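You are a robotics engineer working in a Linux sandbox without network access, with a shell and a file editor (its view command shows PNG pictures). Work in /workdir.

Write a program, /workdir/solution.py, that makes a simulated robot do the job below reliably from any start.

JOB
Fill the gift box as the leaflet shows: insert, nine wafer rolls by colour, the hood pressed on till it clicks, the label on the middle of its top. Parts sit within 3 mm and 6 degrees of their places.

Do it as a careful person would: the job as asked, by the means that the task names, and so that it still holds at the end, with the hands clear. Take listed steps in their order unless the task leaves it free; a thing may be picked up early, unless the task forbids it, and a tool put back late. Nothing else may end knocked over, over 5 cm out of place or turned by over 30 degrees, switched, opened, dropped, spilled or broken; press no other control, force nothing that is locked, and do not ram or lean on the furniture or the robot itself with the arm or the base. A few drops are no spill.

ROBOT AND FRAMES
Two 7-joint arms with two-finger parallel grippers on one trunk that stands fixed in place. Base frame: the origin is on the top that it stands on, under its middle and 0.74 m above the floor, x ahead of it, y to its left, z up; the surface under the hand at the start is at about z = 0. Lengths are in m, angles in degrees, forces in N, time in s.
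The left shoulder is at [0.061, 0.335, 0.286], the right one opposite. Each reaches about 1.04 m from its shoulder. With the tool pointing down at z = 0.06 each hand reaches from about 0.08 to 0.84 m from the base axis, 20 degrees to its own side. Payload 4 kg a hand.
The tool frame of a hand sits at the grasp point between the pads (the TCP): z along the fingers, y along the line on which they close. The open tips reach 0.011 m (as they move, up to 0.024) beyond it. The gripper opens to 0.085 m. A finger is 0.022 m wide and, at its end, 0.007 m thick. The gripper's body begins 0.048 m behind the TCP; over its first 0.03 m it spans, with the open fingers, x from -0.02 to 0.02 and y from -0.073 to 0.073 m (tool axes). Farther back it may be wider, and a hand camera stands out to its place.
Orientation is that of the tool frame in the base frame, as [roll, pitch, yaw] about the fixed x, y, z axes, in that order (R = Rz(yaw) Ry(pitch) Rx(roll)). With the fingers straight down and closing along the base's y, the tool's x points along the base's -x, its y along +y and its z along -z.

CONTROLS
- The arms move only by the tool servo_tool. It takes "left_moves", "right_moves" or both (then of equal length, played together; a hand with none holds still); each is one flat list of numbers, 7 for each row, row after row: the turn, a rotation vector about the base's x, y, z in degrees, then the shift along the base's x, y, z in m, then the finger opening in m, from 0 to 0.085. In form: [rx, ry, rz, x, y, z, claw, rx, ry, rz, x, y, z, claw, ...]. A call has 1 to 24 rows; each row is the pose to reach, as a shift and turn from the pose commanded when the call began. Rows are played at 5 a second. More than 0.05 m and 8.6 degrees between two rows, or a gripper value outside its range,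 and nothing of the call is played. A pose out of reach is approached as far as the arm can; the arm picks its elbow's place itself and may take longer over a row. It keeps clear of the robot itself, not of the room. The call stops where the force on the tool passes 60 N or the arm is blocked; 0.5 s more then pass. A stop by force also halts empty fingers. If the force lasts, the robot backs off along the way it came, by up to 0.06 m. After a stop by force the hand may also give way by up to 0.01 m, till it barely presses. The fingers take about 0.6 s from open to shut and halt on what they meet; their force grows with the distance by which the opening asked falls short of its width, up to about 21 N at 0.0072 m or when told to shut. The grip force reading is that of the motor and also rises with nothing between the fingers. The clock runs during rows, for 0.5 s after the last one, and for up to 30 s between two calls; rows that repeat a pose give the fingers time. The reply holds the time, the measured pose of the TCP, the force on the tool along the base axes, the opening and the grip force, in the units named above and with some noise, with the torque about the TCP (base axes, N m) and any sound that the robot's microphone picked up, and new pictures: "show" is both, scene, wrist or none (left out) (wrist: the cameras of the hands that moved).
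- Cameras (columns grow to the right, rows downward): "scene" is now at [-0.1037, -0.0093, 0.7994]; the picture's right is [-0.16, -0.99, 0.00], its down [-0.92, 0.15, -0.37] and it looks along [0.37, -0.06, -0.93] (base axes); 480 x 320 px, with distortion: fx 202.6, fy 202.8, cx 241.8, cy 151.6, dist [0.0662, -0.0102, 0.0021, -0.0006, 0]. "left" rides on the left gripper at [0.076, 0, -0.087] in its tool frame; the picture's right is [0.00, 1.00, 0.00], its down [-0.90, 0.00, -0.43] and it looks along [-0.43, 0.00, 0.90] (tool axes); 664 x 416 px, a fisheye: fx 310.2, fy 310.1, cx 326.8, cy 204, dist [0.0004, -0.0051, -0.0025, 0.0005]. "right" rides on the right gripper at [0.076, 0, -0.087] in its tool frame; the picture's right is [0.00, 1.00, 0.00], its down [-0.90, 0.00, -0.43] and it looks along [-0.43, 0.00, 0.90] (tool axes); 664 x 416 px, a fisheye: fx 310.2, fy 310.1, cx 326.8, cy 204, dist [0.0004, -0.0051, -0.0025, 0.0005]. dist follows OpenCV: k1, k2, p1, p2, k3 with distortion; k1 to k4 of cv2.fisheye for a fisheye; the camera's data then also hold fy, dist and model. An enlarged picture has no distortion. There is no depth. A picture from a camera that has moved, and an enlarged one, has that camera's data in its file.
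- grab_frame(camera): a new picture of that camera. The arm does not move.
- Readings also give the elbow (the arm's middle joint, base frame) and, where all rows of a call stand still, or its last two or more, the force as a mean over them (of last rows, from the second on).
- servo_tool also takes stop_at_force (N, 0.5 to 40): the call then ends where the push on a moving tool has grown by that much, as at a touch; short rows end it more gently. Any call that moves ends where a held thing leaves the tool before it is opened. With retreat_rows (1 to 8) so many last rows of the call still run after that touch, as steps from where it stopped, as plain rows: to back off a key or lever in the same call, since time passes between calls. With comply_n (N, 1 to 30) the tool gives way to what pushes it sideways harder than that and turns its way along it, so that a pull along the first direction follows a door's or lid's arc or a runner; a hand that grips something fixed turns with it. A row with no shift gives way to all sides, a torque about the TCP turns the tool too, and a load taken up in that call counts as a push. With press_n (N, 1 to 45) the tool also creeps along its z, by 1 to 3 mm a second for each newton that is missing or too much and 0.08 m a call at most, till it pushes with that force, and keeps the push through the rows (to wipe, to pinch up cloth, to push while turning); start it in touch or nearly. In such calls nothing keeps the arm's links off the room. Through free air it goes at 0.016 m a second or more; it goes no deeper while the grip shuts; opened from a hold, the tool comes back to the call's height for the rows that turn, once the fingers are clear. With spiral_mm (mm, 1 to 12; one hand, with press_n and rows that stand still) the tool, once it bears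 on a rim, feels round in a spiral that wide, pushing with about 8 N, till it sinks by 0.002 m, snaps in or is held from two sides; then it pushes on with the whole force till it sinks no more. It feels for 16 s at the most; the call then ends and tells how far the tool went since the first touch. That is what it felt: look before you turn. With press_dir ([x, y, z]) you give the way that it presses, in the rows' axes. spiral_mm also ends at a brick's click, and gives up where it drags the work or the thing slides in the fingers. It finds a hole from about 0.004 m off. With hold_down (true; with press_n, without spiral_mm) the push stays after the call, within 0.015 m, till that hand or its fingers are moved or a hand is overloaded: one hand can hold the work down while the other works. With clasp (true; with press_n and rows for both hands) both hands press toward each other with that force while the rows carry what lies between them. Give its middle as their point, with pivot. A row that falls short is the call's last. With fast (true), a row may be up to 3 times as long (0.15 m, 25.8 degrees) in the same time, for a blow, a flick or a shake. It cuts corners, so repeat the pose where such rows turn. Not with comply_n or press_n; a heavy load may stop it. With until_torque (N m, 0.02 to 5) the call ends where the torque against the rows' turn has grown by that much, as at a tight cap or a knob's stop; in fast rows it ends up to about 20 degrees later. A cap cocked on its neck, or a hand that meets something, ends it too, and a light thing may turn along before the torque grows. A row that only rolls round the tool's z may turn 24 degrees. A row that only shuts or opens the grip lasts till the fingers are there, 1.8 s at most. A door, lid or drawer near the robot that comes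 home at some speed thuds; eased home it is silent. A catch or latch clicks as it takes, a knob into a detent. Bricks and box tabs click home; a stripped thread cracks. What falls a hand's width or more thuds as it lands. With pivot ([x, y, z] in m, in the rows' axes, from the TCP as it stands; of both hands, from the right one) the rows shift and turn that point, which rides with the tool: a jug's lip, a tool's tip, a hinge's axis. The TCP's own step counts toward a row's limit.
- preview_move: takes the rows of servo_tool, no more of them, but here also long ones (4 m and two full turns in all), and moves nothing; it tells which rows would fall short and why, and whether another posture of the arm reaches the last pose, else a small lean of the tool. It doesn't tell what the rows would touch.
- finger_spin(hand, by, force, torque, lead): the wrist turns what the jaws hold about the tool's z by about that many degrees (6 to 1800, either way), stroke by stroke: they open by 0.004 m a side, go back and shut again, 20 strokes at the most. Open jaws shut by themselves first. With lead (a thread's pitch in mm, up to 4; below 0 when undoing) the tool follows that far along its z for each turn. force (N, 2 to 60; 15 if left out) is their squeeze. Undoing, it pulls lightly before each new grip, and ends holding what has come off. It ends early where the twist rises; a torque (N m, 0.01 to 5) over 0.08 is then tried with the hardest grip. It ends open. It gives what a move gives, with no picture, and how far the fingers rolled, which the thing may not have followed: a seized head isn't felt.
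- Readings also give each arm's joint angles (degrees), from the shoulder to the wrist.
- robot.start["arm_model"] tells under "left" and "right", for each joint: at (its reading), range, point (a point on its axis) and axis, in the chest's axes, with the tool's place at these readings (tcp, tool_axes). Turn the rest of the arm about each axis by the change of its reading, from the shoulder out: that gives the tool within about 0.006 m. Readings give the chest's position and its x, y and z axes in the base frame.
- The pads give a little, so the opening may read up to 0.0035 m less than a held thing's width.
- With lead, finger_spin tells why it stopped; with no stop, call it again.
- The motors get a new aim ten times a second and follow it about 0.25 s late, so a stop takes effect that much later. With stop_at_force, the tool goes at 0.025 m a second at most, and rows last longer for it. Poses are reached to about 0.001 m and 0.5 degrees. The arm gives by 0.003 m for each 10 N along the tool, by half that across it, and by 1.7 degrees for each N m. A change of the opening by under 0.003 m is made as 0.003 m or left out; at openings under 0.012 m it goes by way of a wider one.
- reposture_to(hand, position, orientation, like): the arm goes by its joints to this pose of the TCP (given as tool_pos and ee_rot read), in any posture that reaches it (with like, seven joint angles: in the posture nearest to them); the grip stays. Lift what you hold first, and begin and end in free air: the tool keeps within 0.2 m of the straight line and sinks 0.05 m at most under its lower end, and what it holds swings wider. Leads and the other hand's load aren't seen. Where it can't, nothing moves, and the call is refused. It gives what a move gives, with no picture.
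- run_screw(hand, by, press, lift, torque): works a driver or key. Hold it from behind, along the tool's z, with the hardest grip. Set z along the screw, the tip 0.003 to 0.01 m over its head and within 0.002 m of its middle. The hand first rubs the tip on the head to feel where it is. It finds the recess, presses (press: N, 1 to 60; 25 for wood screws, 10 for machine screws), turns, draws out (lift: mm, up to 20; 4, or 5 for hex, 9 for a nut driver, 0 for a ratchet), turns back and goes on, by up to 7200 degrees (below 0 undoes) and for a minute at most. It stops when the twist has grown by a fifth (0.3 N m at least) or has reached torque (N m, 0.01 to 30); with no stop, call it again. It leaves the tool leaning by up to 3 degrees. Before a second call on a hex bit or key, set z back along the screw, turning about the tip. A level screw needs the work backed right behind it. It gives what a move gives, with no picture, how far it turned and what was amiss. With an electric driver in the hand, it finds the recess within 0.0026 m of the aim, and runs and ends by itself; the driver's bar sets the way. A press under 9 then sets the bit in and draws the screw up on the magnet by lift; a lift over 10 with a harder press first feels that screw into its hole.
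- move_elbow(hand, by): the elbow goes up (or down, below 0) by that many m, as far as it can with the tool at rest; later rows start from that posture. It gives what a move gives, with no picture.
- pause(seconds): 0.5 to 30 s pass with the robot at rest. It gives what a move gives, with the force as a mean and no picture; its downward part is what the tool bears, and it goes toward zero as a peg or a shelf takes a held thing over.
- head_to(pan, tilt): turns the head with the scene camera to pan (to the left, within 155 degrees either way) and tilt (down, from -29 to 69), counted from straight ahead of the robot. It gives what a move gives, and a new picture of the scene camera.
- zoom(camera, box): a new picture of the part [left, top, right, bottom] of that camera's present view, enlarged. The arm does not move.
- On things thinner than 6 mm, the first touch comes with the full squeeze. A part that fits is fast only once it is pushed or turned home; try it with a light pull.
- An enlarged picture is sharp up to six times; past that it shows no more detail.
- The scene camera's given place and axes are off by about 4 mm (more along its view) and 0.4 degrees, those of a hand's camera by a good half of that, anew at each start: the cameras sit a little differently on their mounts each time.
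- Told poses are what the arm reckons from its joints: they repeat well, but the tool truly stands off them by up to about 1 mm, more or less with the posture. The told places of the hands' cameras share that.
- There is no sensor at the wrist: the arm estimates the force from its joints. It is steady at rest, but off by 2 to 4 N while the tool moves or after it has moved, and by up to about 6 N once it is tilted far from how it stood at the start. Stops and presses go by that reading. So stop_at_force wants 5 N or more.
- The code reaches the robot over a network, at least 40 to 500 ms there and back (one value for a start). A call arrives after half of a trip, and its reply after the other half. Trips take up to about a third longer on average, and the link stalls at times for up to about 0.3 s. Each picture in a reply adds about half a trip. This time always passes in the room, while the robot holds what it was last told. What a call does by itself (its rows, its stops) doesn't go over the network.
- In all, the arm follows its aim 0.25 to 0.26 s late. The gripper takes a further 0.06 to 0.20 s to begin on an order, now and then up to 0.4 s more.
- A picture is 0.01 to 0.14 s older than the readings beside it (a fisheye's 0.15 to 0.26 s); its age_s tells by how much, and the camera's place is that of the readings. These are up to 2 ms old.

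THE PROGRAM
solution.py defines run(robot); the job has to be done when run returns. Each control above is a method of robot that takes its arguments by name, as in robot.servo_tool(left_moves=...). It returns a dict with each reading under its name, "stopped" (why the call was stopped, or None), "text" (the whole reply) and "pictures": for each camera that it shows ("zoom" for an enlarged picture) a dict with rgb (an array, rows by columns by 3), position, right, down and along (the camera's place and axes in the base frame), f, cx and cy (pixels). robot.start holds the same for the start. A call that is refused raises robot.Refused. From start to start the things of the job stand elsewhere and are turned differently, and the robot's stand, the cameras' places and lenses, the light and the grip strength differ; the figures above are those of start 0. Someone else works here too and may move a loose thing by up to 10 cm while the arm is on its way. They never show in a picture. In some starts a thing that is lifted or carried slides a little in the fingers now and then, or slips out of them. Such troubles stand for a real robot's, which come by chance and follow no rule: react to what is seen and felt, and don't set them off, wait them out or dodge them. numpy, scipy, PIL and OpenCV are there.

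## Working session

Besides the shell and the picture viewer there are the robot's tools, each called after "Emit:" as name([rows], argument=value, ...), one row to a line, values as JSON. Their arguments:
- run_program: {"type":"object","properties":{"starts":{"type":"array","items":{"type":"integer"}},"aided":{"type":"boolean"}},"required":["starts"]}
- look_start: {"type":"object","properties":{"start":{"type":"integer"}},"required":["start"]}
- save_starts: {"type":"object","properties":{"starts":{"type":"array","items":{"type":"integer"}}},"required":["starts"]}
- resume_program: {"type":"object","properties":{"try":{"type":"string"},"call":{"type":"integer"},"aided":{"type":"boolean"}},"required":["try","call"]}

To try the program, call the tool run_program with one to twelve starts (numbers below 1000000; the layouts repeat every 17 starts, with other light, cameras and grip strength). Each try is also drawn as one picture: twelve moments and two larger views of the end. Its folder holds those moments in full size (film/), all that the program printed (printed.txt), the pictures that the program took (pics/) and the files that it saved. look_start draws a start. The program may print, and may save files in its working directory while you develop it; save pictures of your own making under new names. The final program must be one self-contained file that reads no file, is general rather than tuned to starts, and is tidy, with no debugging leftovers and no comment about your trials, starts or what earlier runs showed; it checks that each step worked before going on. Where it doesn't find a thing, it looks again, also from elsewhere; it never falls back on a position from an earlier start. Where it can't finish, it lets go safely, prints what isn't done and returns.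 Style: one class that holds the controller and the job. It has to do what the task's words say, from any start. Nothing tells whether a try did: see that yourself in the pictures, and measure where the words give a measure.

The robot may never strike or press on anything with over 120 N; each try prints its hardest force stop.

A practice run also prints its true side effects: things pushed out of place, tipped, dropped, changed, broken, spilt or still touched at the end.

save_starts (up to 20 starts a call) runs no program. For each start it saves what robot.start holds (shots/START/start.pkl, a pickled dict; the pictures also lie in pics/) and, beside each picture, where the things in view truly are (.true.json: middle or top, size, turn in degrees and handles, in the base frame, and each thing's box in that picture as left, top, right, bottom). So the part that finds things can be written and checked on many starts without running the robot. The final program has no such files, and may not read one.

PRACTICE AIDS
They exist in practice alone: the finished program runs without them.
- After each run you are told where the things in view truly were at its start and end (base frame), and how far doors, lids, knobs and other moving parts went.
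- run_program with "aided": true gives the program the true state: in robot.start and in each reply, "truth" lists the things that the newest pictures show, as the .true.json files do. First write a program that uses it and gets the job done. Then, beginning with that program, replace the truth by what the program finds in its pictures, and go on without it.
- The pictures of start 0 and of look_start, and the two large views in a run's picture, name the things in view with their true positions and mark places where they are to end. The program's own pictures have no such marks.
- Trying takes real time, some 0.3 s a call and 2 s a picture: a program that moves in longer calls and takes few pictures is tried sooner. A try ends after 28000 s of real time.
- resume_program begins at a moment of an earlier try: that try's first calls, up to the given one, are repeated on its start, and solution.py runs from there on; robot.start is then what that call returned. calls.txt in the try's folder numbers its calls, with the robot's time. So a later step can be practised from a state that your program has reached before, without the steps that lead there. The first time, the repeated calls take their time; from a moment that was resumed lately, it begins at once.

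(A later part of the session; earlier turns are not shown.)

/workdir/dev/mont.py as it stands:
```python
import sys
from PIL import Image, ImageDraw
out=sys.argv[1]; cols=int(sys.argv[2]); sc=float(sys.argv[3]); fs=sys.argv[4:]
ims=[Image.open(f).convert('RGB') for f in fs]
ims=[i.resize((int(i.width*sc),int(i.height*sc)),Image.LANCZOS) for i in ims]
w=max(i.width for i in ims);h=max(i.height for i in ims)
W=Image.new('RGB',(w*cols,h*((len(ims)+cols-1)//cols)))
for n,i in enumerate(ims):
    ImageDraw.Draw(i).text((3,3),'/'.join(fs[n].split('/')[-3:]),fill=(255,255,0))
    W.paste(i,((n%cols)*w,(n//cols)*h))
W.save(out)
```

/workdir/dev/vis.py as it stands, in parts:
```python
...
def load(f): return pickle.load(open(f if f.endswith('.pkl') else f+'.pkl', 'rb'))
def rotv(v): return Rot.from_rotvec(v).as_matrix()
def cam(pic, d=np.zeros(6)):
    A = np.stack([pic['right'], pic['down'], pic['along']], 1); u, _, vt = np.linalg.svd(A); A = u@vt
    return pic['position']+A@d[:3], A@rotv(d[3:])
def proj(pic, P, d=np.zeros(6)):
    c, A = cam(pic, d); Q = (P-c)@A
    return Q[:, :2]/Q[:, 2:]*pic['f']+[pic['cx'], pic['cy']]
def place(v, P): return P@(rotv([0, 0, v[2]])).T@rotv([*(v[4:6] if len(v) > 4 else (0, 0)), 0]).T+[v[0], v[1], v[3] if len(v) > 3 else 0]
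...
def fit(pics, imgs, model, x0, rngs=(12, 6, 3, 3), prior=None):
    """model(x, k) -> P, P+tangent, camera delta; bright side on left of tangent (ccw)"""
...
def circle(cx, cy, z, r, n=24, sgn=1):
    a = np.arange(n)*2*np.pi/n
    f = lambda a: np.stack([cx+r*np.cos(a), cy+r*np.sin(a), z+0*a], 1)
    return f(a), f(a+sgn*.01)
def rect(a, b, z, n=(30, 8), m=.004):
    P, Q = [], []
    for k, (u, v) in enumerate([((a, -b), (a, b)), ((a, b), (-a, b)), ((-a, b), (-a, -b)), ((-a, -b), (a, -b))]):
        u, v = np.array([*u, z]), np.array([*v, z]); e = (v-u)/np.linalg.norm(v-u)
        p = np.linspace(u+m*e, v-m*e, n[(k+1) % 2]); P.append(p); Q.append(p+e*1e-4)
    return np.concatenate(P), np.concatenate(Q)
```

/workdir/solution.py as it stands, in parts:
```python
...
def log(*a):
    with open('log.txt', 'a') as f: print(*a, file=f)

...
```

View /workdir/start0/pics/000_scene.png

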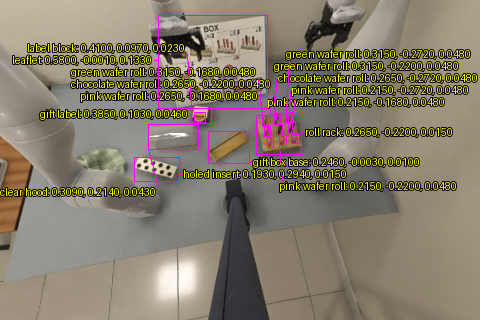

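```bash
cd /workdir && ls runs/013_start1 runs/013_start9 && python dev/mont.py pics/m.png 3 0.75 runs/013_start1/base[012].png runs/013_start1/insert[012].png runs/013_start1/hood[012].png; python -c "
import pickle
t=pickle.load(open('runs/013_start1/truth.pkl','rb'))
t=t['things'] if isinstance(t,dict) else t
for x in t: print(str(x)[:260])
"
```

```text
runs/013_start1:
base0.pkl
base0.png
base1.pkl
base1.png
base2.pkl
base2.png
c0.pkl
c0.png
c1.pkl
c1.png
c2.pkl
c2.png
calls.txt
film
film.png
g0.pkl
g0.png
g1.pkl
g1.png
g2.pkl
g2.png
hood0.pkl
hood0.png
hood1.pkl
hood1.png
hood2.pkl
hood2.png
insert0.pkl
insert0.png
insert1.pkl
insert1.png
insert2.pkl
insert2.png
log.txt
p0.pkl
p0.png
p1.pkl
p1.png
p2.pkl
p2.png
pics
printed.txt
rack0.pkl
rack0.png
rack1.pkl
rack1.png
solution.py
truth.pkl

runs/013_start9:
base0.pkl
base0.png
base1.pkl
base1.png
base2.pkl
base2.png
c0.pkl
c0.png
c1.pkl
c1.png
c2.pkl
c2.png
calls.txt
film
film.png
g0.pkl
g0.png
g1.pkl
g1.png
g2.pkl
g2.png
hood0.pkl
hood0.png
hood1.pkl
hood1.png
hood2.pkl
hood2.png
insert0.pkl
insert0.png
insert1.pkl
insert1.png
insert2.pkl
insert2.png
log.txt
p0.pkl
p0.png
p1.pkl
p1.png
p2.pkl
p2.png
pics
printed.txt
rack0.pkl
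rack0.png
rack1.pkl
rack1.png
solution.py
truth.pkl
{'name': 'gift box base', 'centre': [0.293, -0.139, 0.01], 'size': [0.173, 0.06, 0.02], 'yaw': 40.0, 'tilt': 0, 'foot_top_z': [0.0, 0.02]}
{'name': 'holed insert', 'centre': [0.23, 0.103, 0.015], 'size': [0.16, 0.047, 0.03], 'yaw': -94.0, 'tilt': 0, 'foot_top_z': [0.0, 0.03]}
{'name': 'pink wafer roll', 'centre': [0.265, -0.268, 0.048], 'size': [0.016, 0.016, 0.085], 'yaw': -90.0, 'tilt': 0, 'foot_top_z': [0.005, 0.09]}
{'name': 'pink wafer roll', 'centre': [0.265, -0.32, 0.048], 'size': [0.016, 0.016, 0.085], 'yaw': -90.0, 'tilt': 0, 'foot_top_z': [0.005, 0.09]}
{'name': 'pink wafer roll', 'centre': [0.265, -0.372, 0.048], 'size': [0.016, 0.016, 0.085], 'yaw': -90.0, 'tilt': 0, 'foot_top_z': [0.005, 0.09]}
{'name': 'pink wafer roll', 'centre': [0.315, -0.268, 0.048], 'size': [0.016, 0.016, 0.085], 'yaw': -90.0, 'tilt': 0, 'foot_top_z': [0.005, 0.09]}
{'name': 'chocolate wafer roll', 'centre': [0.315, -0.32, 0.048], 'size': [0.016, 0.016, 0.085], 'yaw': -90.0, 'tilt': 0, 'foot_top_z': [0.005, 0.09]}
{'name': 'chocolate wafer roll', 'centre': [0.315, -0.372, 0.048], 'size': [0.016, 0.016, 0.085], 'yaw': -90.0, 'tilt': 0, 'foot_top_z': [0.005, 0.09]}
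{'name': 'green wafer roll', 'centre': [0.365, -0.268, 0.048], 'size': [0.016, 0.016, 0.085], 'yaw': -90.0, 'tilt': 0, 'foot_top_z': [0.005, 0.09]}
{'name': 'green wafer roll', 'centre': [0.365, -0.32, 0.048], 'size': [0.016, 0.016, 0.085], 'yaw': -90.0, 'tilt': 0, 'foot_top_z': [0.005, 0.09]}
{'name': 'green wafer roll', 'centre': [0.365, -0.372, 0.048], 'size': [0.016, 0.016, 0.085], 'yaw': -90.0, 'tilt': 0, 'foot_top_z': [0.005, 0.09]}
{'name': 'gift label', 'centre': [0.42, -0.031, 0.046], 'size': [0.048, 0.048, 0.0], 'yaw': -89.0, 'tilt': 0, 'foot_top_z': [0.046, 0.047]}
{'name': 'clear hood', 'centre': [0.376, 0.118, 0.043], 'size': [0.173, 0.06, 0.086], 'yaw': -70.0, 'tilt': 0, 'foot_top_z': [0.0, 0.086]}
{'name': 'label block', 'centre': [0.446, -0.031, 0.023], 'size': [0.07, 0.06, 0.046], 'yaw': -89.0, 'tilt': 0, 'foot_top_z': [0.0, 0.046]}
{'name': 'leaflet', 'centre': [0.632, -0.025, 0.133], 'size': [0.42, 0.193, 0.265], 'yaw': -90.0, 'tilt': 0, 'foot_top_z': [0.0, 0.265]}
{'name': 'roll rack', 'centre': [0.315, -0.32, 0.015], 'size': [0.16, 0.15, 0.03], 'yaw': -90.0, 'tilt': 0, 'foot_top_z': [0.0, 0.03]}
```

View /workdir/pics/m.png

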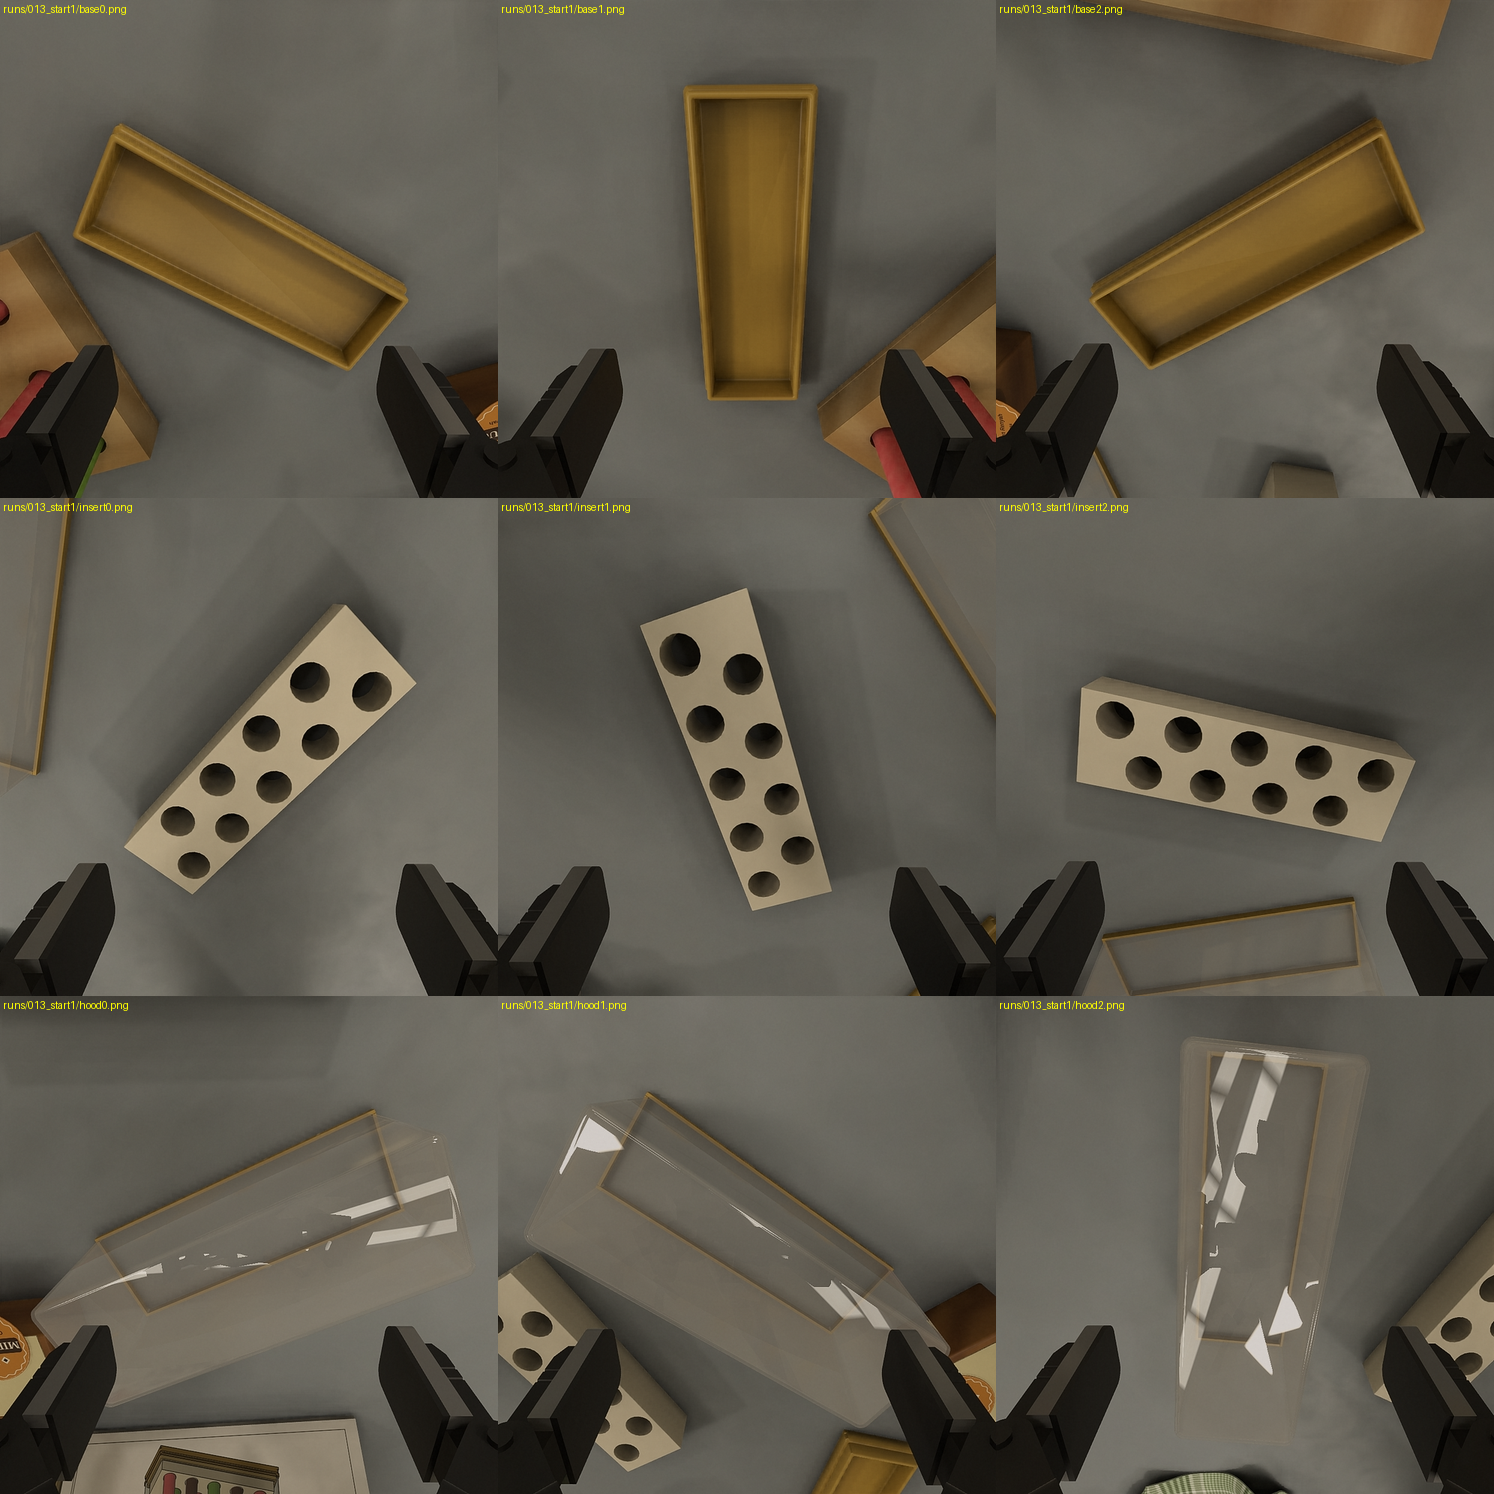

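```bash
cd /workdir && cat > dev/g2.py <<'EOF'
import sys; sys.path.insert(0,'dev')
from vis import *
def things(run):
    t=load(run+'/truth'); return t['things'] if isinstance(t,dict) else t
def insert_model():
    L=[circle((i-4)*.016,-.0118 if i%2==0 else .0118,0.03,.0088,sgn=-1) for i in range(9)]+[rect(.08,.0236,.03)]
    return np.concatenate([l[0] for l in L]),np.concatenate([l[1] for l in L])
def calib(run,views=(0,1,2),verbose=True):
    t=[x for x in things(run) if 'insert' in x['name']][0]
    pics=[load(run+'/insert%d'%k) for k in views]; imgs=[p['rgb'].astype(float).mean(2) for p in pics]
    P,Q=insert_model()
    def model(x,k): return place(x[:3],P),place(x[:3],Q),x[3:9]
    x,obs,sol=fit(pics,imgs,model,[*t['centre'][:2],np.radians(t['yaw'])]+[0]*6,rngs=(16,14,8,4,3))
    if verbose:
        C=np.linalg.inv(sol.jac.T@sol.jac)
        print(run,views,t['centre'],t['yaw'],'fit',x[:2]*1000,np.degrees(x[2]).round(2),'cam',x[3:6]*1000,np.degrees(x[6:9]),'med',np.median(np.abs(sol.fun)).round(3))
    return x
if __name__=='__main__':
  for run in ('runs/013_start1','runs/013_start9'):
    for v in ((0,1,2),(0,1),(1,2),(0,2)): calib(run,v)
    print(load(run+'/insert0')['f'],load(run+'/insert0')['cx'],load(run+'/insert0')['cy'])
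EOF
python dev/g2.py
```

```text
runs/013_start1 (0, 1, 2) [0.23, 0.103, 0.015] -94.0 fit [229.2878 101.4269] -90.04 cam [-6.4509 -0.9122 -2.3957] [-0.3382  1.813  -3.6141] med 0.2
runs/013_start1 (0, 1) [0.23, 0.103, 0.015] -94.0 fit [229.1931 102.2858] -231.16 cam [ 53.2195 121.109   55.8508] [ -0.0017 -59.5041 123.5298] med 0.138
runs/013_start1 (1, 2) [0.23, 0.103, 0.015] -94.0 fit [228.885 101.481] -142.45 cam [57.5793 22.9915  8.5293] [ -0.1565 -20.9306  43.6616] med 0.117
runs/013_start1 (0, 2) [0.23, 0.103, 0.015] -94.0 fit [230.1154 102.1588] 18.93 cam [-71.2203  97.0626  43.5423] [  -0.0513   48.5296 -102.0313] med 0.12
552.9 339.2 399.1
runs/013_start9 (0, 1, 2) [0.245, 0.183, 0.015] 78.0 fit [247.9791 181.9364] 50.43 cam [34.2316  8.7824  2.8443] [ -0.1687 -11.9744  24.6012] med 0.098
runs/013_start9 (0, 1) [0.245, 0.183, 0.015] 78.0 fit [246.6025 185.444 ] 176.97 cam [-73.7965  79.8669  36.4134] [ -0.0972  42.5684 -89.5668] med 0.081
runs/013_start9 (1, 2) [0.245, 0.183, 0.015] 78.0 fit [245.1754 184.3261] 244.11 cam [-16.8702 134.4093  62.5171] [   0.0296   71.6202 -150.1059] med 0.082
runs/013_start9 (0, 2) [0.245, 0.183, 0.015] 78.0 fit [245.6472 184.6526] 206.74 cam [-57.672  111.2777  51.3517] [   0.0068   55.4933 -116.3973] med 0.065
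552.9 328.7 398.9
```

```bash
cd /workdir && ls runs/007_start1/*.png && python dev/mont.py pics/m.png 2 1.1 runs/007_start1/base_*.png runs/007_start1/hood_end.png
```

```text
runs/007_start1/base_obl.png
runs/007_start1/base_obl_end.png
runs/007_start1/base_obl_mid.png
runs/007_start1/base_top.png
runs/007_start1/film.png
runs/007_start1/fing0.png
runs/007_start1/fing16.png
runs/007_start1/fing47.png
runs/007_start1/fing85.png
runs/007_start1/hood_end.png
runs/007_start1/hood_top.png
runs/007_start1/insert_top.png
runs/007_start1/label_obl.png
```

View /workdir/pics/m.png

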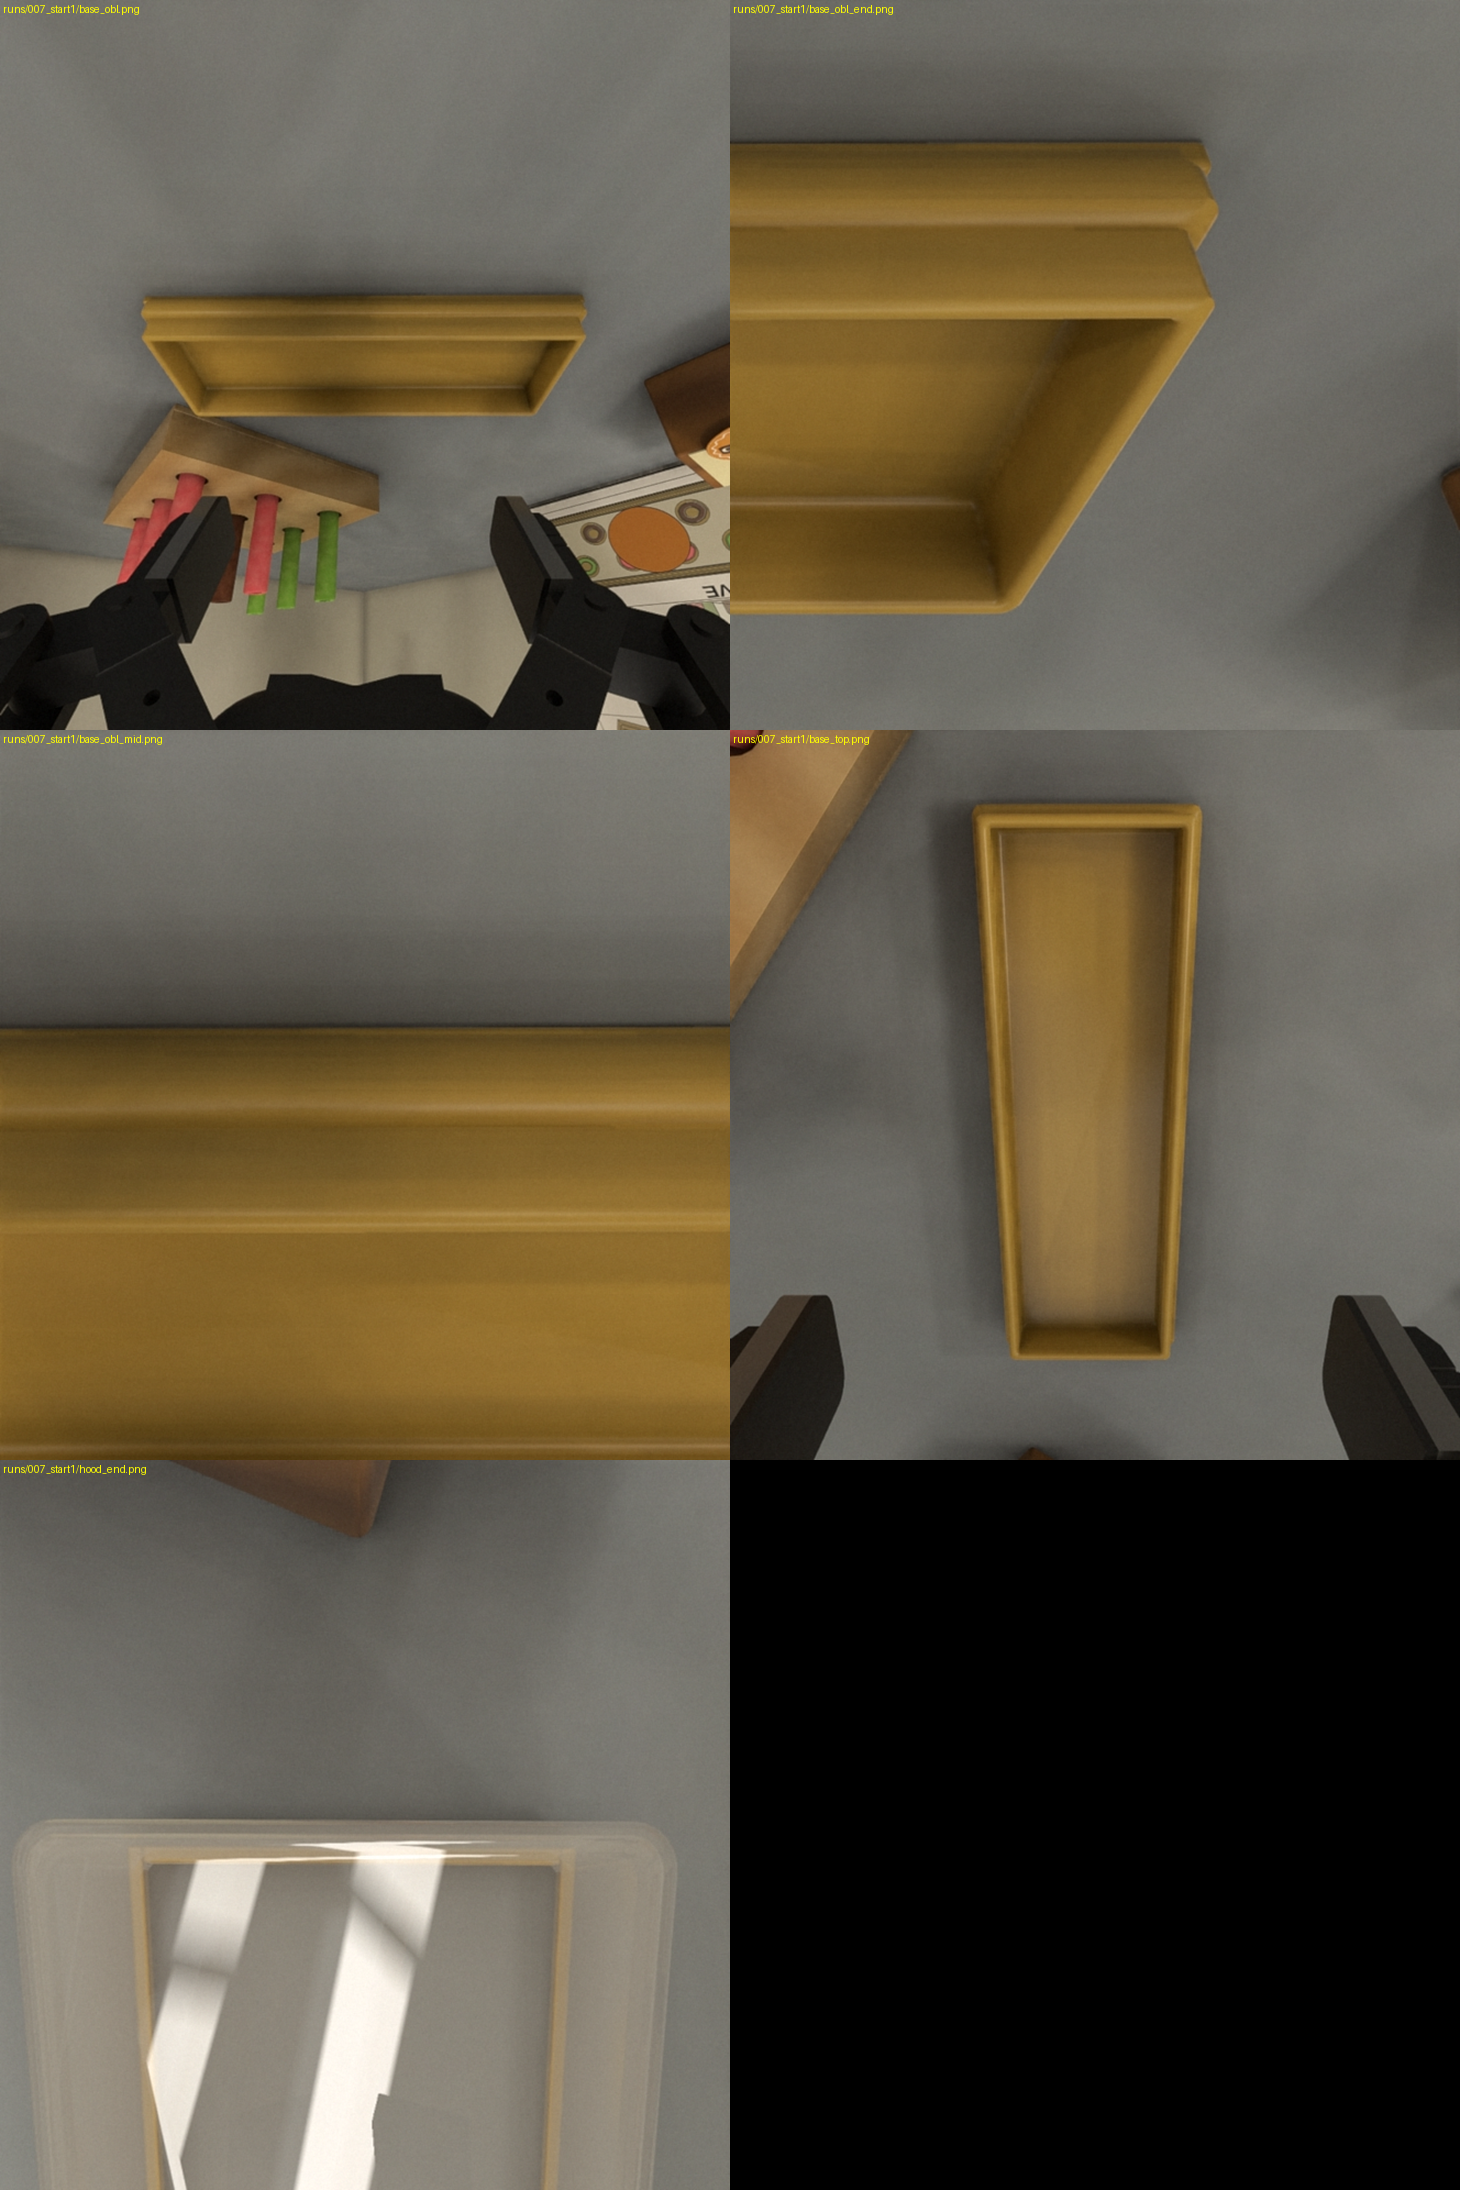

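```bash
cd /workdir && cat > dev/g3.py <<'EOF'
import sys; sys.path.insert(0,'dev')
from vis import *
from g2 import things, insert_model
def gold(p):
    a=p['rgb'].astype(float); return 200*(a[...,0]-a[...,2])/(a.sum(2)+10)
def sil(v,c,prof,half=(.0865,.03),n=(30,10),m=.005):
    """prof: rows (inset,z)"""
    cl=rotv([0,0,-v[2]])@(c-[v[0],v[1],0]); P=[];Q=[];W=[]
    for ax,sg in ((0,1),(1,1),(0,-1),(1,-1)):
        o=half[ax]-prof[:,0]; cn=sg*cl[ax]
        i=np.argmax((o-cn)/(cl[2]-prof[:,1]))
        s=np.linspace(-1,1,n[1-ax])*(half[1-ax]-m)
        p=np.zeros((len(s),3)); p[:,ax]=sg*o[i]; p[:,1-ax]=s; p[:,2]=prof[i,1]
        t=np.zeros(3); t[1-ax]=sg*(1 if ax==0 else -1)*1e-4
        P.append(p);Q.append(p+t);W+= [i]*len(s)
    return place(v,np.concatenate(P)),place(v,np.concatenate(Q)),np.array(W)
def profile(z1,t,r=.0008,top=.02,i0=0,i1=0):
    a=np.radians([0,30,60,90]); 
    return np.concatenate([[[i0,0.0003]],np.c_[i1+r-r*np.cos(a),z1-r+r*np.sin(a)],np.c_[t+r-r*np.cos(a),top-r+r*np.sin(a)]])
if __name__=='__main__':
  for run,names,ins in (('runs/013_start1',['base0','base1','base2'],['insert0','insert1','insert2']),('runs/013_start9',['base0','base1','base2'],['insert0','insert1','insert2']),('runs/007_start1',['base_top','base_obl'],['insert_top'])):
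    T=things(run if '013' in run else 'runs/013_start1'); tb=[x for x in T if 'base' in x['name']][0]; ti=[x for x in T if 'insert' in x['name']][0]
    pics=[load(run+'/'+n) for n in names+ins]; nb=len(names)
    imgs=[gold(p) for p in pics[:nb]]+[p['rgb'].astype(float).mean(2) for p in pics[nb:]]
    PI,QI=insert_model()
    def model(x,k):
        d=x[6:12]
        if k>=nb: return place(x[3:6],PI),place(x[3:6],QI),d
        P,Q,W=sil(x[:3],cam(pics[k],d)[0],profile(.01,x[12],i0=x[13],i1=x[14])); return P,Q,d
    x0=[*tb['centre'][:2],np.radians(tb['yaw']),*ti['centre'][:2],np.radians(ti['yaw'])]+[0]*6+[.0025,0,0]
    x,obs,sol=fit(pics,imgs,model,x0,rngs=(16,14,8,4,3),prior=lambda x:np.r_[x[6:9]/.003,x[9:12]/.004,x[13:15]/.001]*2)
    print(run,tb['centre'],tb['yaw'],x[:2]*1000,np.degrees(x[2]),'|',ti['centre'],ti['yaw'],x[3:5]*1000,np.degrees(x[5]),'cam',x[6:9]*1000,np.degrees(x[9:12]),'prof',x[12:]*1000)
    for k in range(nb):
        P,Q,W=sil(x[:3],cam(pics[k],x[6:12])[0],profile(.01,x[12],i0=x[13],i1=x[14])); m,n,ok=obs[k]
        r=((m-proj(pics[k],P,x[6:12]))*n).sum(1)
        print(' ',names[k],[(int(W[a]),float(np.median(r[a:b]).round(2))) for a,b in ((0,10),(10,40),(40,50),(50,80))])
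EOF
python dev/g3.py
```

```text
runs/013_start1 [0.293, -0.139, 0.01] 40.0 [ 292.0918 -140.6001] 40.06729844728852 | [0.23, 0.103, 0.015] -94.0 [229.248  101.4156] -94.08912876904691 cam [-0.8036 -0.979  -2.5999] [-0.2977  0.034   0.0172] prof [2.368  0.7986 0.1212]
  base0 [(6, -0.2), (0, -0.12), (5, -0.17), (6, 0.44)]
  base1 [(1, -0.06), (1, 0.29), (6, 0.07), (1, -0.32)]
  base2 [(6, -0.36), (6, 0.16), (5, -0.23), (0, 0.14)]
runs/013_start9 [0.311, -0.084, 0.01] -28.0 [312.9057 -85.309 ] -27.77518722621722 | [0.245, 0.183, 0.015] 78.0 [248.4136 182.7275] 77.72276498908059 cam [-0.4153  1.4008 -0.7709] [-0.1582 -0.1131 -0.0006] prof [2.3174 0.9215 0.1949]
  base0 [(6, -0.01), (5, -0.17), (1, 0.01), (1, 0.08)]
  base1 [(6, 0.09), (0, 0.02), (6, -0.67), (6, 0.03)]
  base2 [(1, -0.19), (6, 0.24), (6, -0.01), (0, -0.03)]
runs/007_start1 [0.293, -0.139, 0.01] 40.0 [ 293.4213 -139.1855] 40.06680590871215 | [0.23, 0.103, 0.015] -94.0 [230.4799 102.8446] -94.07227007152501 cam [ 2.003   0.0949 -7.7365] [ 0.0145 -0.0193  0.2505] prof [ 2.8587 -0.2266  0.1337]
  base_top [(6, 0.37), (1, -0.01), (0, 0.11), (1, 0.02)]
  base_obl [(6, -0.06), (0, -0.06), (6, -0.07), (7, -0.09)]
```

```bash
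cd /workdir
python - <<'EOF'
import pickle,numpy as np
np.set_printoptions(precision=4,suppress=True,linewidth=170)
s=pickle.load(open('shots/0/start.pkl','rb'))
print(s.keys())
m=s['arm_model']['right']
for k,v in m.items(): print(k,np.array(v).tolist())
for i in range(17):
    s=pickle.load(open('shots/%d/start.pkl'%i,'rb'))
    print(i,s['left_joint angles'],s['left_tool_pos'],s['right_joint angles'],s['right_tool_pos'],s['right_ee_rot'])
print({k:v for k,v in s['pictures']['left'].items() if k!='rgb'})
EOF
```

```text
dict_keys(['stopped', 'text', 'time', 'left_tool_pos', 'left_ee_rot', 'left_contact_force', 'left_ft_torque', 'left_finger_gap', 'left_finger_force', 'left_joint angles', 'left_elbow', 'right_tool_pos', 'right_ee_rot', 'right_contact_force', 'right_ft_torque', 'right_finger_gap', 'right_finger_force', 'right_joint angles', 'right_elbow', 'chest position', 'chest axes', 'head pan, tilt', 'pictures', 'arm_model'])
at [29.14, 27.07, 56.6, 95.91, -23.97, 70.07, -147.11]
range [[-175.0, 175.0], [-126.0, 126.0], [-175.0, 175.0], [2.0, 145.0], [-175.0, 175.0], [-117.0, 117.0], [-175.0, 175.0]]
point [[0.06, -0.33, -0.1283], [0.0626, -0.3347, 0.0], [0.1493, -0.2937, 0.1874], [0.2354, -0.2417, 0.3723], [0.4023, -0.3427, 0.2988], [0.486, -0.3967, 0.2627], [0.4863, -0.3962, 0.0953]]
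axis [[0.0, 0.0, 1.0], [-0.4869, 0.8734, 0.0], [-0.3974, -0.2216, -0.8905], [0.3813, 0.8428, -0.3799], [-0.7893, 0.5107, 0.3409], [0.5439, 0.8391, 0.0023], [-0.0013, -0.0019, 1.0]]
slides [False, False, False, False, False, False, False]
tcp [0.4865, -0.3959, -0.0468]
tool_axes [[-1.0, 0.0011, -0.0013], [0.0011, 1.0, 0.0019], [0.0013, 0.0019, -1.0]]
0 [10.9, 23.8, -30.1, 82.4, 12.1, 76.9, 138.3] [0.4503, 0.0956, 0.293] [29.1, 27.1, 56.6, 95.9, -24.0, 70.1, -147.1] [0.4867, -0.3957, 0.2388] [179.9, 0.1, 180.0]
1 [46.3, 24.6, -3.4, 81.0, 1.5, 74.4, 130.3] [0.3754, -0.0276, 0.275] [9.0, 18.5, 44.4, 90.0, -13.2, 76.9, -143.2] [0.4462, -0.4939, 0.3012] [180.0, 0.1, 179.9]
2 [14.4, 24.8, -25.2, 86.4, 10.9, 71.2, 138.9] [0.4508, 0.0913, 0.2594] [119.8, -30.7, 73.3, 99.7, 29.4, 89.9, 131.0] [0.3751, -0.2662, 0.344] [-180.0, 0.1, 180.0]
3 [34.8, 23.2, -17.0, 84.7, 6.9, 73.1, 127.5] [0.3759, -0.0014, 0.2731] [-11.8, 13.5, 26.8, 84.6, -6.1, 83.4, -141.4] [0.4058, -0.5462, 0.3475] [-180.0, 0.0, -180.0]
4 [46.7, 25.7, -3.2, 82.9, 1.5, 71.5, 130.0] [0.3753, -0.0314, 0.256] [10.0, 17.0, 44.3, 93.4, -12.3, 74.4, -143.5] [0.4352, -0.4891, 0.2921] [-180.0, 0.1, -179.9]
5 [-37.1, 32.0, -71.3, 91.6, 30.8, 78.7, 142.2] [0.4691, 0.275, 0.2783] [-2.1, 19.8, -40.6, 83.3, 12.9, 81.5, 141.3] [0.4378, -0.1419, 0.3292] [179.9, 0.1, 180.0]
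6 [30.8, 39.2, -5.5, 43.3, 3.4, 97.6, 145.3] [0.5428, 0.0158, 0.3444] [16.0, 23.8, 53.7, 87.2, -19.4, 78.8, -140.8] [0.4734, -0.4787, 0.2964] [180.0, 0.1, -179.9]
7 [48.3, 20.6, 2.6, 74.4, -0.9, 84.9, 134.2] [0.3762, -0.0069, 0.3429] [-1.8, 26.3, 38.2, 84.2, -16.4, 75.2, -138.6] [0.4816, -0.5386, 0.2697] [180.0, 0.0, 180.0]
8 [23.6, 28.8, -20.0, 79.6, 9.9, 73.3, 135.9] [0.4583, 0.0406, 0.2573] [-127.6, -45.5, -74.5, 94.0, -44.1, 98.1, -128.5] [0.4367, -0.323, 0.3066] [179.9, 0.0, -179.9]
9 [27.2, 43.0, -22.9, 39.2, 15.6, 99.8, 138.3] [0.5435, -0.0052, 0.3404] [106.1, -38.8, 70.3, 99.3, 36.4, 94.7, 142.6] [0.3869, -0.3826, 0.3375] [-179.9, 0.1, 179.9]
10 [8.2, 22.3, -32.0, 82.1, 11.8, 78.9, 139.5] [0.4466, 0.1085, 0.3082] [27.8, 25.6, 54.4, 95.1, -21.9, 70.8, -148.8] [0.4845, -0.3973, 0.2476] [179.8, -0.1, 180.0]
11 [12.8, 34.8, -29.9, 59.0, 16.6, 89.8, 141.9] [0.537, 0.0842, 0.3247] [31.4, 28.5, 62.6, 80.4, -25.2, 86.0, -150.1] [0.5154, -0.3806, 0.3189] [179.9, 0.1, -179.9]
12 [0.6, 10.0, -22.7, 90.7, 3.9, 80.0, 156.2] [0.4118, 0.2048, 0.3374] [-6.1, 34.5, -44.5, 82.0, 24.5, 73.5, 139.7] [0.5189, -0.1615, 0.2388] [180.0, 0.0, 180.0]
13 [-2.7, 18.2, -37.1, 89.2, 11.1, 76.4, 144.3] [0.4313, 0.1588, 0.3042] [-35.0, 24.4, -55.5, 98.6, 21.5, 68.5, 153.7] [0.454, -0.2988, 0.2488] [180.0, 0.0, 179.8]
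14 [-1.6, 22.8, -42.5, 86.7, 15.6, 76.5, 137.6] [0.4408, 0.1305, 0.2945] [-33.4, 36.4, -76.8, 86.2, 35.5, 85.4, 136.3] [0.4815, -0.2528, 0.2967] [-179.9, 0.0, 180.0]
15 [-5.2, 18.6, -39.5, 91.8, 12.2, 73.9, 143.7] [0.4298, 0.1642, 0.2906] [-22.5, 19.8, -60.2, 90.5, 17.4, 79.8, 140.6] [0.4195, -0.1891, 0.3203] [-180.0, 0.0, 180.0]
16 [34.4, 47.8, -15.4, 28.8, 11.7, 104.2, 138.0] [0.5409, -0.0493, 0.3385] [-12.8, 26.3, 40.8, 86.2, -17.6, 73.9, -124.6] [0.4208, -0.6238, 0.2627] [-180.0, 0.1, 180.0]
{'position': array([ 0.4653, -0.0497,  0.4254]), 'right': array([-0.0017,  1.    ,  0.0008]), 'down': array([0.9025, 0.0012, 0.4308]), 'along': array([ 0.4308,  0.0015, -0.9025]), 'f': 310.2, 'cx': 326.8, 'cy': 204.0, 'fy': 310.1, 'dist': array([ 0.0004, -0.0051, -0.0025,  0.0005]), 'model': 'fisheye', 'age_s': 0.244}
```

```bash
cd /workdir && ls runs/004_start17 && python - <<'EOF'
import pickle,cv2,numpy as np
rows=[]
for i in range(17,29):
    p=pickle.load(open('runs/004_start%d/scene.pkl'%i,'rb')); rows.append(p['rgb'][30:260,60:420,::-1])
im=np.vstack([np.hstack(rows[k:k+4]) for k in (0,4,8)])
cv2.imwrite('pics/m.png',im)
for k in range(4):
    p=pickle.load(open('runs/004_start17/tile%d.pkl'%k,'rb')); print({a:(b if a!='rgb' else b.shape) for a,b in p.items()})
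EOF
```

```text
calls.txt
film
film.png
leaf.pkl
leaf.png
pics
printed.txt
scene.pkl
scene.png
solution.py
tile0.pkl
tile0.png
tile1.pkl
tile1.png
tile2.pkl
tile2.png
tile3.pkl
tile3.png
truth.pkl
{'position': array([-0.0927,  0.    ,  0.8083]), 'right': array([ 9.e-04, -1.e+00,  0.e+00]), 'down': array([-8.66e-01, -7.00e-04, -5.00e-01]), 'along': array([ 5.00e-01,  4.00e-04, -8.66e-01]), 'f': 726.2, 'cx': 386.9, 'cy': 133.3, 'age_s': 0.034, 'rgb': (320, 480, 3)}
{'position': array([-0.0927,  0.    ,  0.8083]), 'right': array([ 9.e-04, -1.e+00,  0.e+00]), 'down': array([-8.66e-01, -7.00e-04, -5.00e-01]), 'along': array([ 5.00e-01,  4.00e-04, -8.66e-01]), 'f': 725.6, 'cx': 41.3, 'cy': 133.5, 'age_s': 0.029, 'rgb': (320, 480, 3)}
{'position': array([-0.0927,  0.    ,  0.8083]), 'right': array([ 9.e-04, -1.e+00,  0.e+00]), 'down': array([-8.66e-01, -7.00e-04, -5.00e-01]), 'along': array([ 5.00e-01,  4.00e-04, -8.66e-01]), 'f': 733.4, 'cx': 388.5, 'cy': -57.5, 'age_s': 0.049, 'rgb': (320, 480, 3)}
{'position': array([-0.0927,  0.    ,  0.8083]), 'right': array([ 9.e-04, -1.e+00,  0.e+00]), 'down': array([-8.66e-01, -7.00e-04, -5.00e-01]), 'along': array([ 5.00e-01,  4.00e-04, -8.66e-01]), 'f': 735.8, 'cx': 38.5, 'cy': -58.3, 'age_s': 0.025, 'rgb': (320, 480, 3)}
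```

View /workdir/pics/m.png

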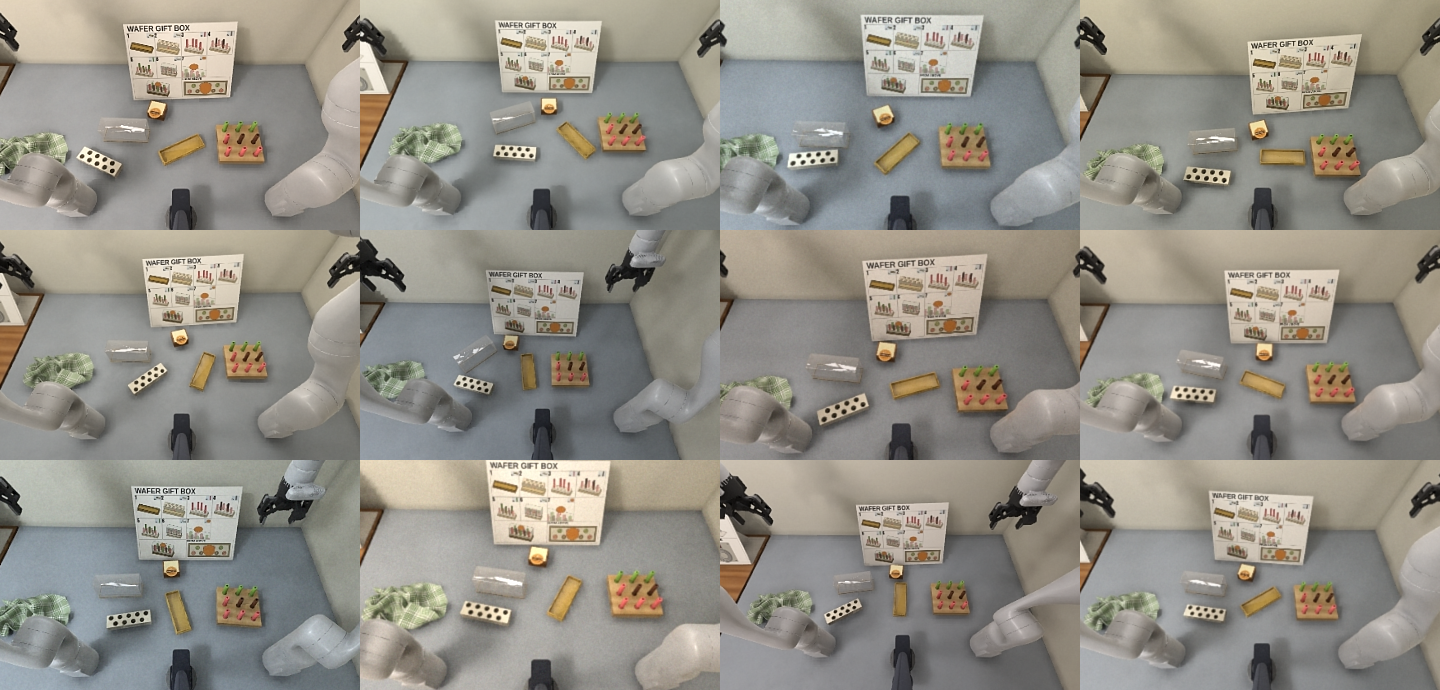

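```bash
cd /workdir
cat > dev/col.py <<'EOF'
import sys; sys.path.insert(0,'dev')
from vis import *
from g2 import things
import collections
out=collections.defaultdict(list)
def samp(pics,P):
    v=[]
    for p in pics:
        uv=proj(p,P); H,W=p['rgb'].shape[:2]; ok=(uv[:,0]>2)&(uv[:,0]<W-3)&(uv[:,1]>2)&(uv[:,1]<H-3)
        v+=list(p['rgb'][uv[ok,1].round().astype(int),uv[ok,0].round().astype(int)])
    return np.array(v,float)
def grid(a,b,z,o=(0,0)): return np.array([[x+o[0],y+o[1],z] for x in np.linspace(-a,a,15) for y in np.linspace(-b,b,7)])
for i in range(17,29):
    run='runs/004_start%d'%i; pics=[load(run+'/tile%d'%k) for k in range(4)]
    tab=np.median(samp(pics,grid(.15,.35,0,(.3,0))),0); out['tableRGB'].append(tab)
    for t in things(run):
        v=[*t['centre'][:2],np.radians(t['yaw'])]; n=t['name']
        P={'gift box base':grid(.07,.015,.005),'holed insert':grid(.07,.002,.03),'gift label':circle(0,0,.046,.015)[0],'roll rack':grid(.02,.002,.03,(0,.025)),'clear hood':grid(.06,.01,0),'leaflet':grid(.15,.002,.0,(0,-.08)),'label block':grid(.015,.004,.046,(0,.015))}.get(n)
        if 'roll' in n and 'rack' not in n: P=grid(.002,.002,.075)
        if P is None: continue
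        s=samp(pics,place(v,P))
        if len(s)==0: continue
        l=np.log((s+4)/(tab+4)); f=np.c_[l[:,0]-l[:,1],l[:,1]-l[:,2],l.mean(1)]
        out[n].append(np.median(f,0))
for k,v in out.items():
    v=np.array(v); print('%-22s'%k,'min',v.min(0).round(2),'med',np.median(v,0).round(2),'max',v.max(0).round(2))
EOF
python dev/col.py; python dev/mont.py pics/m.png 4 0.55 runs/007_start1/label_obl.png runs/013_start1/rack0.png runs/013_start9/rack1.png runs/013_start1/p0.png runs/013_start1/p2.png runs/013_start1/c0.png runs/013_start1/c2.png runs/013_start9/g1.png; ls runs/003_start0/*.png
```

```text
tableRGB               min [107. 111. 113.] med [137.   136.5  130.75] max [162. 156. 149.]
gift box base          min [ 0.13  0.4  -0.11] med [ 0.2   0.55 -0.06] max [0.23 0.7  0.06]
holed insert           min [0.01 0.07 0.26] med [0.05 0.09 0.36] max [0.07 0.12 0.56]
pink wafer roll        min [ 0.52 -0.05 -1.76] med [ 0.76 -0.   -0.16] max [1.48 0.23 0.12]
chocolate wafer roll   min [ 0.36  0.17 -1.65] med [ 0.49  0.35 -0.94] max [ 0.56  0.47 -0.62]
green wafer roll       min [-0.33  0.51 -0.77] med [-0.24  0.86 -0.23] max [-0.18  1.01  0.06]
gift label             min [ 0.31  0.51 -0.15] med [ 0.35  0.64 -0.08] max [0.4  0.75 0.03]
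clear hood             min [-0.04 -0.04 -0.09] med [ 0.   -0.01 -0.01] max [0.03 0.03 0.1 ]
leaflet                min [-0.    0.02 -0.26] med [0.04 0.05 0.21] max [0.11 0.27 0.3 ]
label block            min [0.01 0.2  0.36] med [0.06 0.22 0.4 ] max [0.09 0.26 0.47]
roll rack              min [ 0.14  0.31 -0.19] med [ 0.18  0.34 -0.1 ] max [ 0.21  0.38 -0.03]
runs/003_start0/film.png
runs/003_start0/leaf.png
runs/003_start0/leaf1.png
runs/003_start0/leaf2.png
runs/003_start0/leaf3.png
runs/003_start0/leaf4.png
runs/003_start0/s_base.png
runs/003_start0/s_block.png
runs/003_start0/s_hood.png
runs/003_start0/s_insert.png
runs/003_start0/s_rack.png
runs/003_start0/w_base.png
runs/003_start0/w_block.png
runs/003_start0/w_hood.png
runs/003_start0/w_insert.png
runs/003_start0/wz_base.png
runs/003_start0/wz_block.png
runs/003_start0/wz_hood.png
runs/003_start0/wz_insert.png
```

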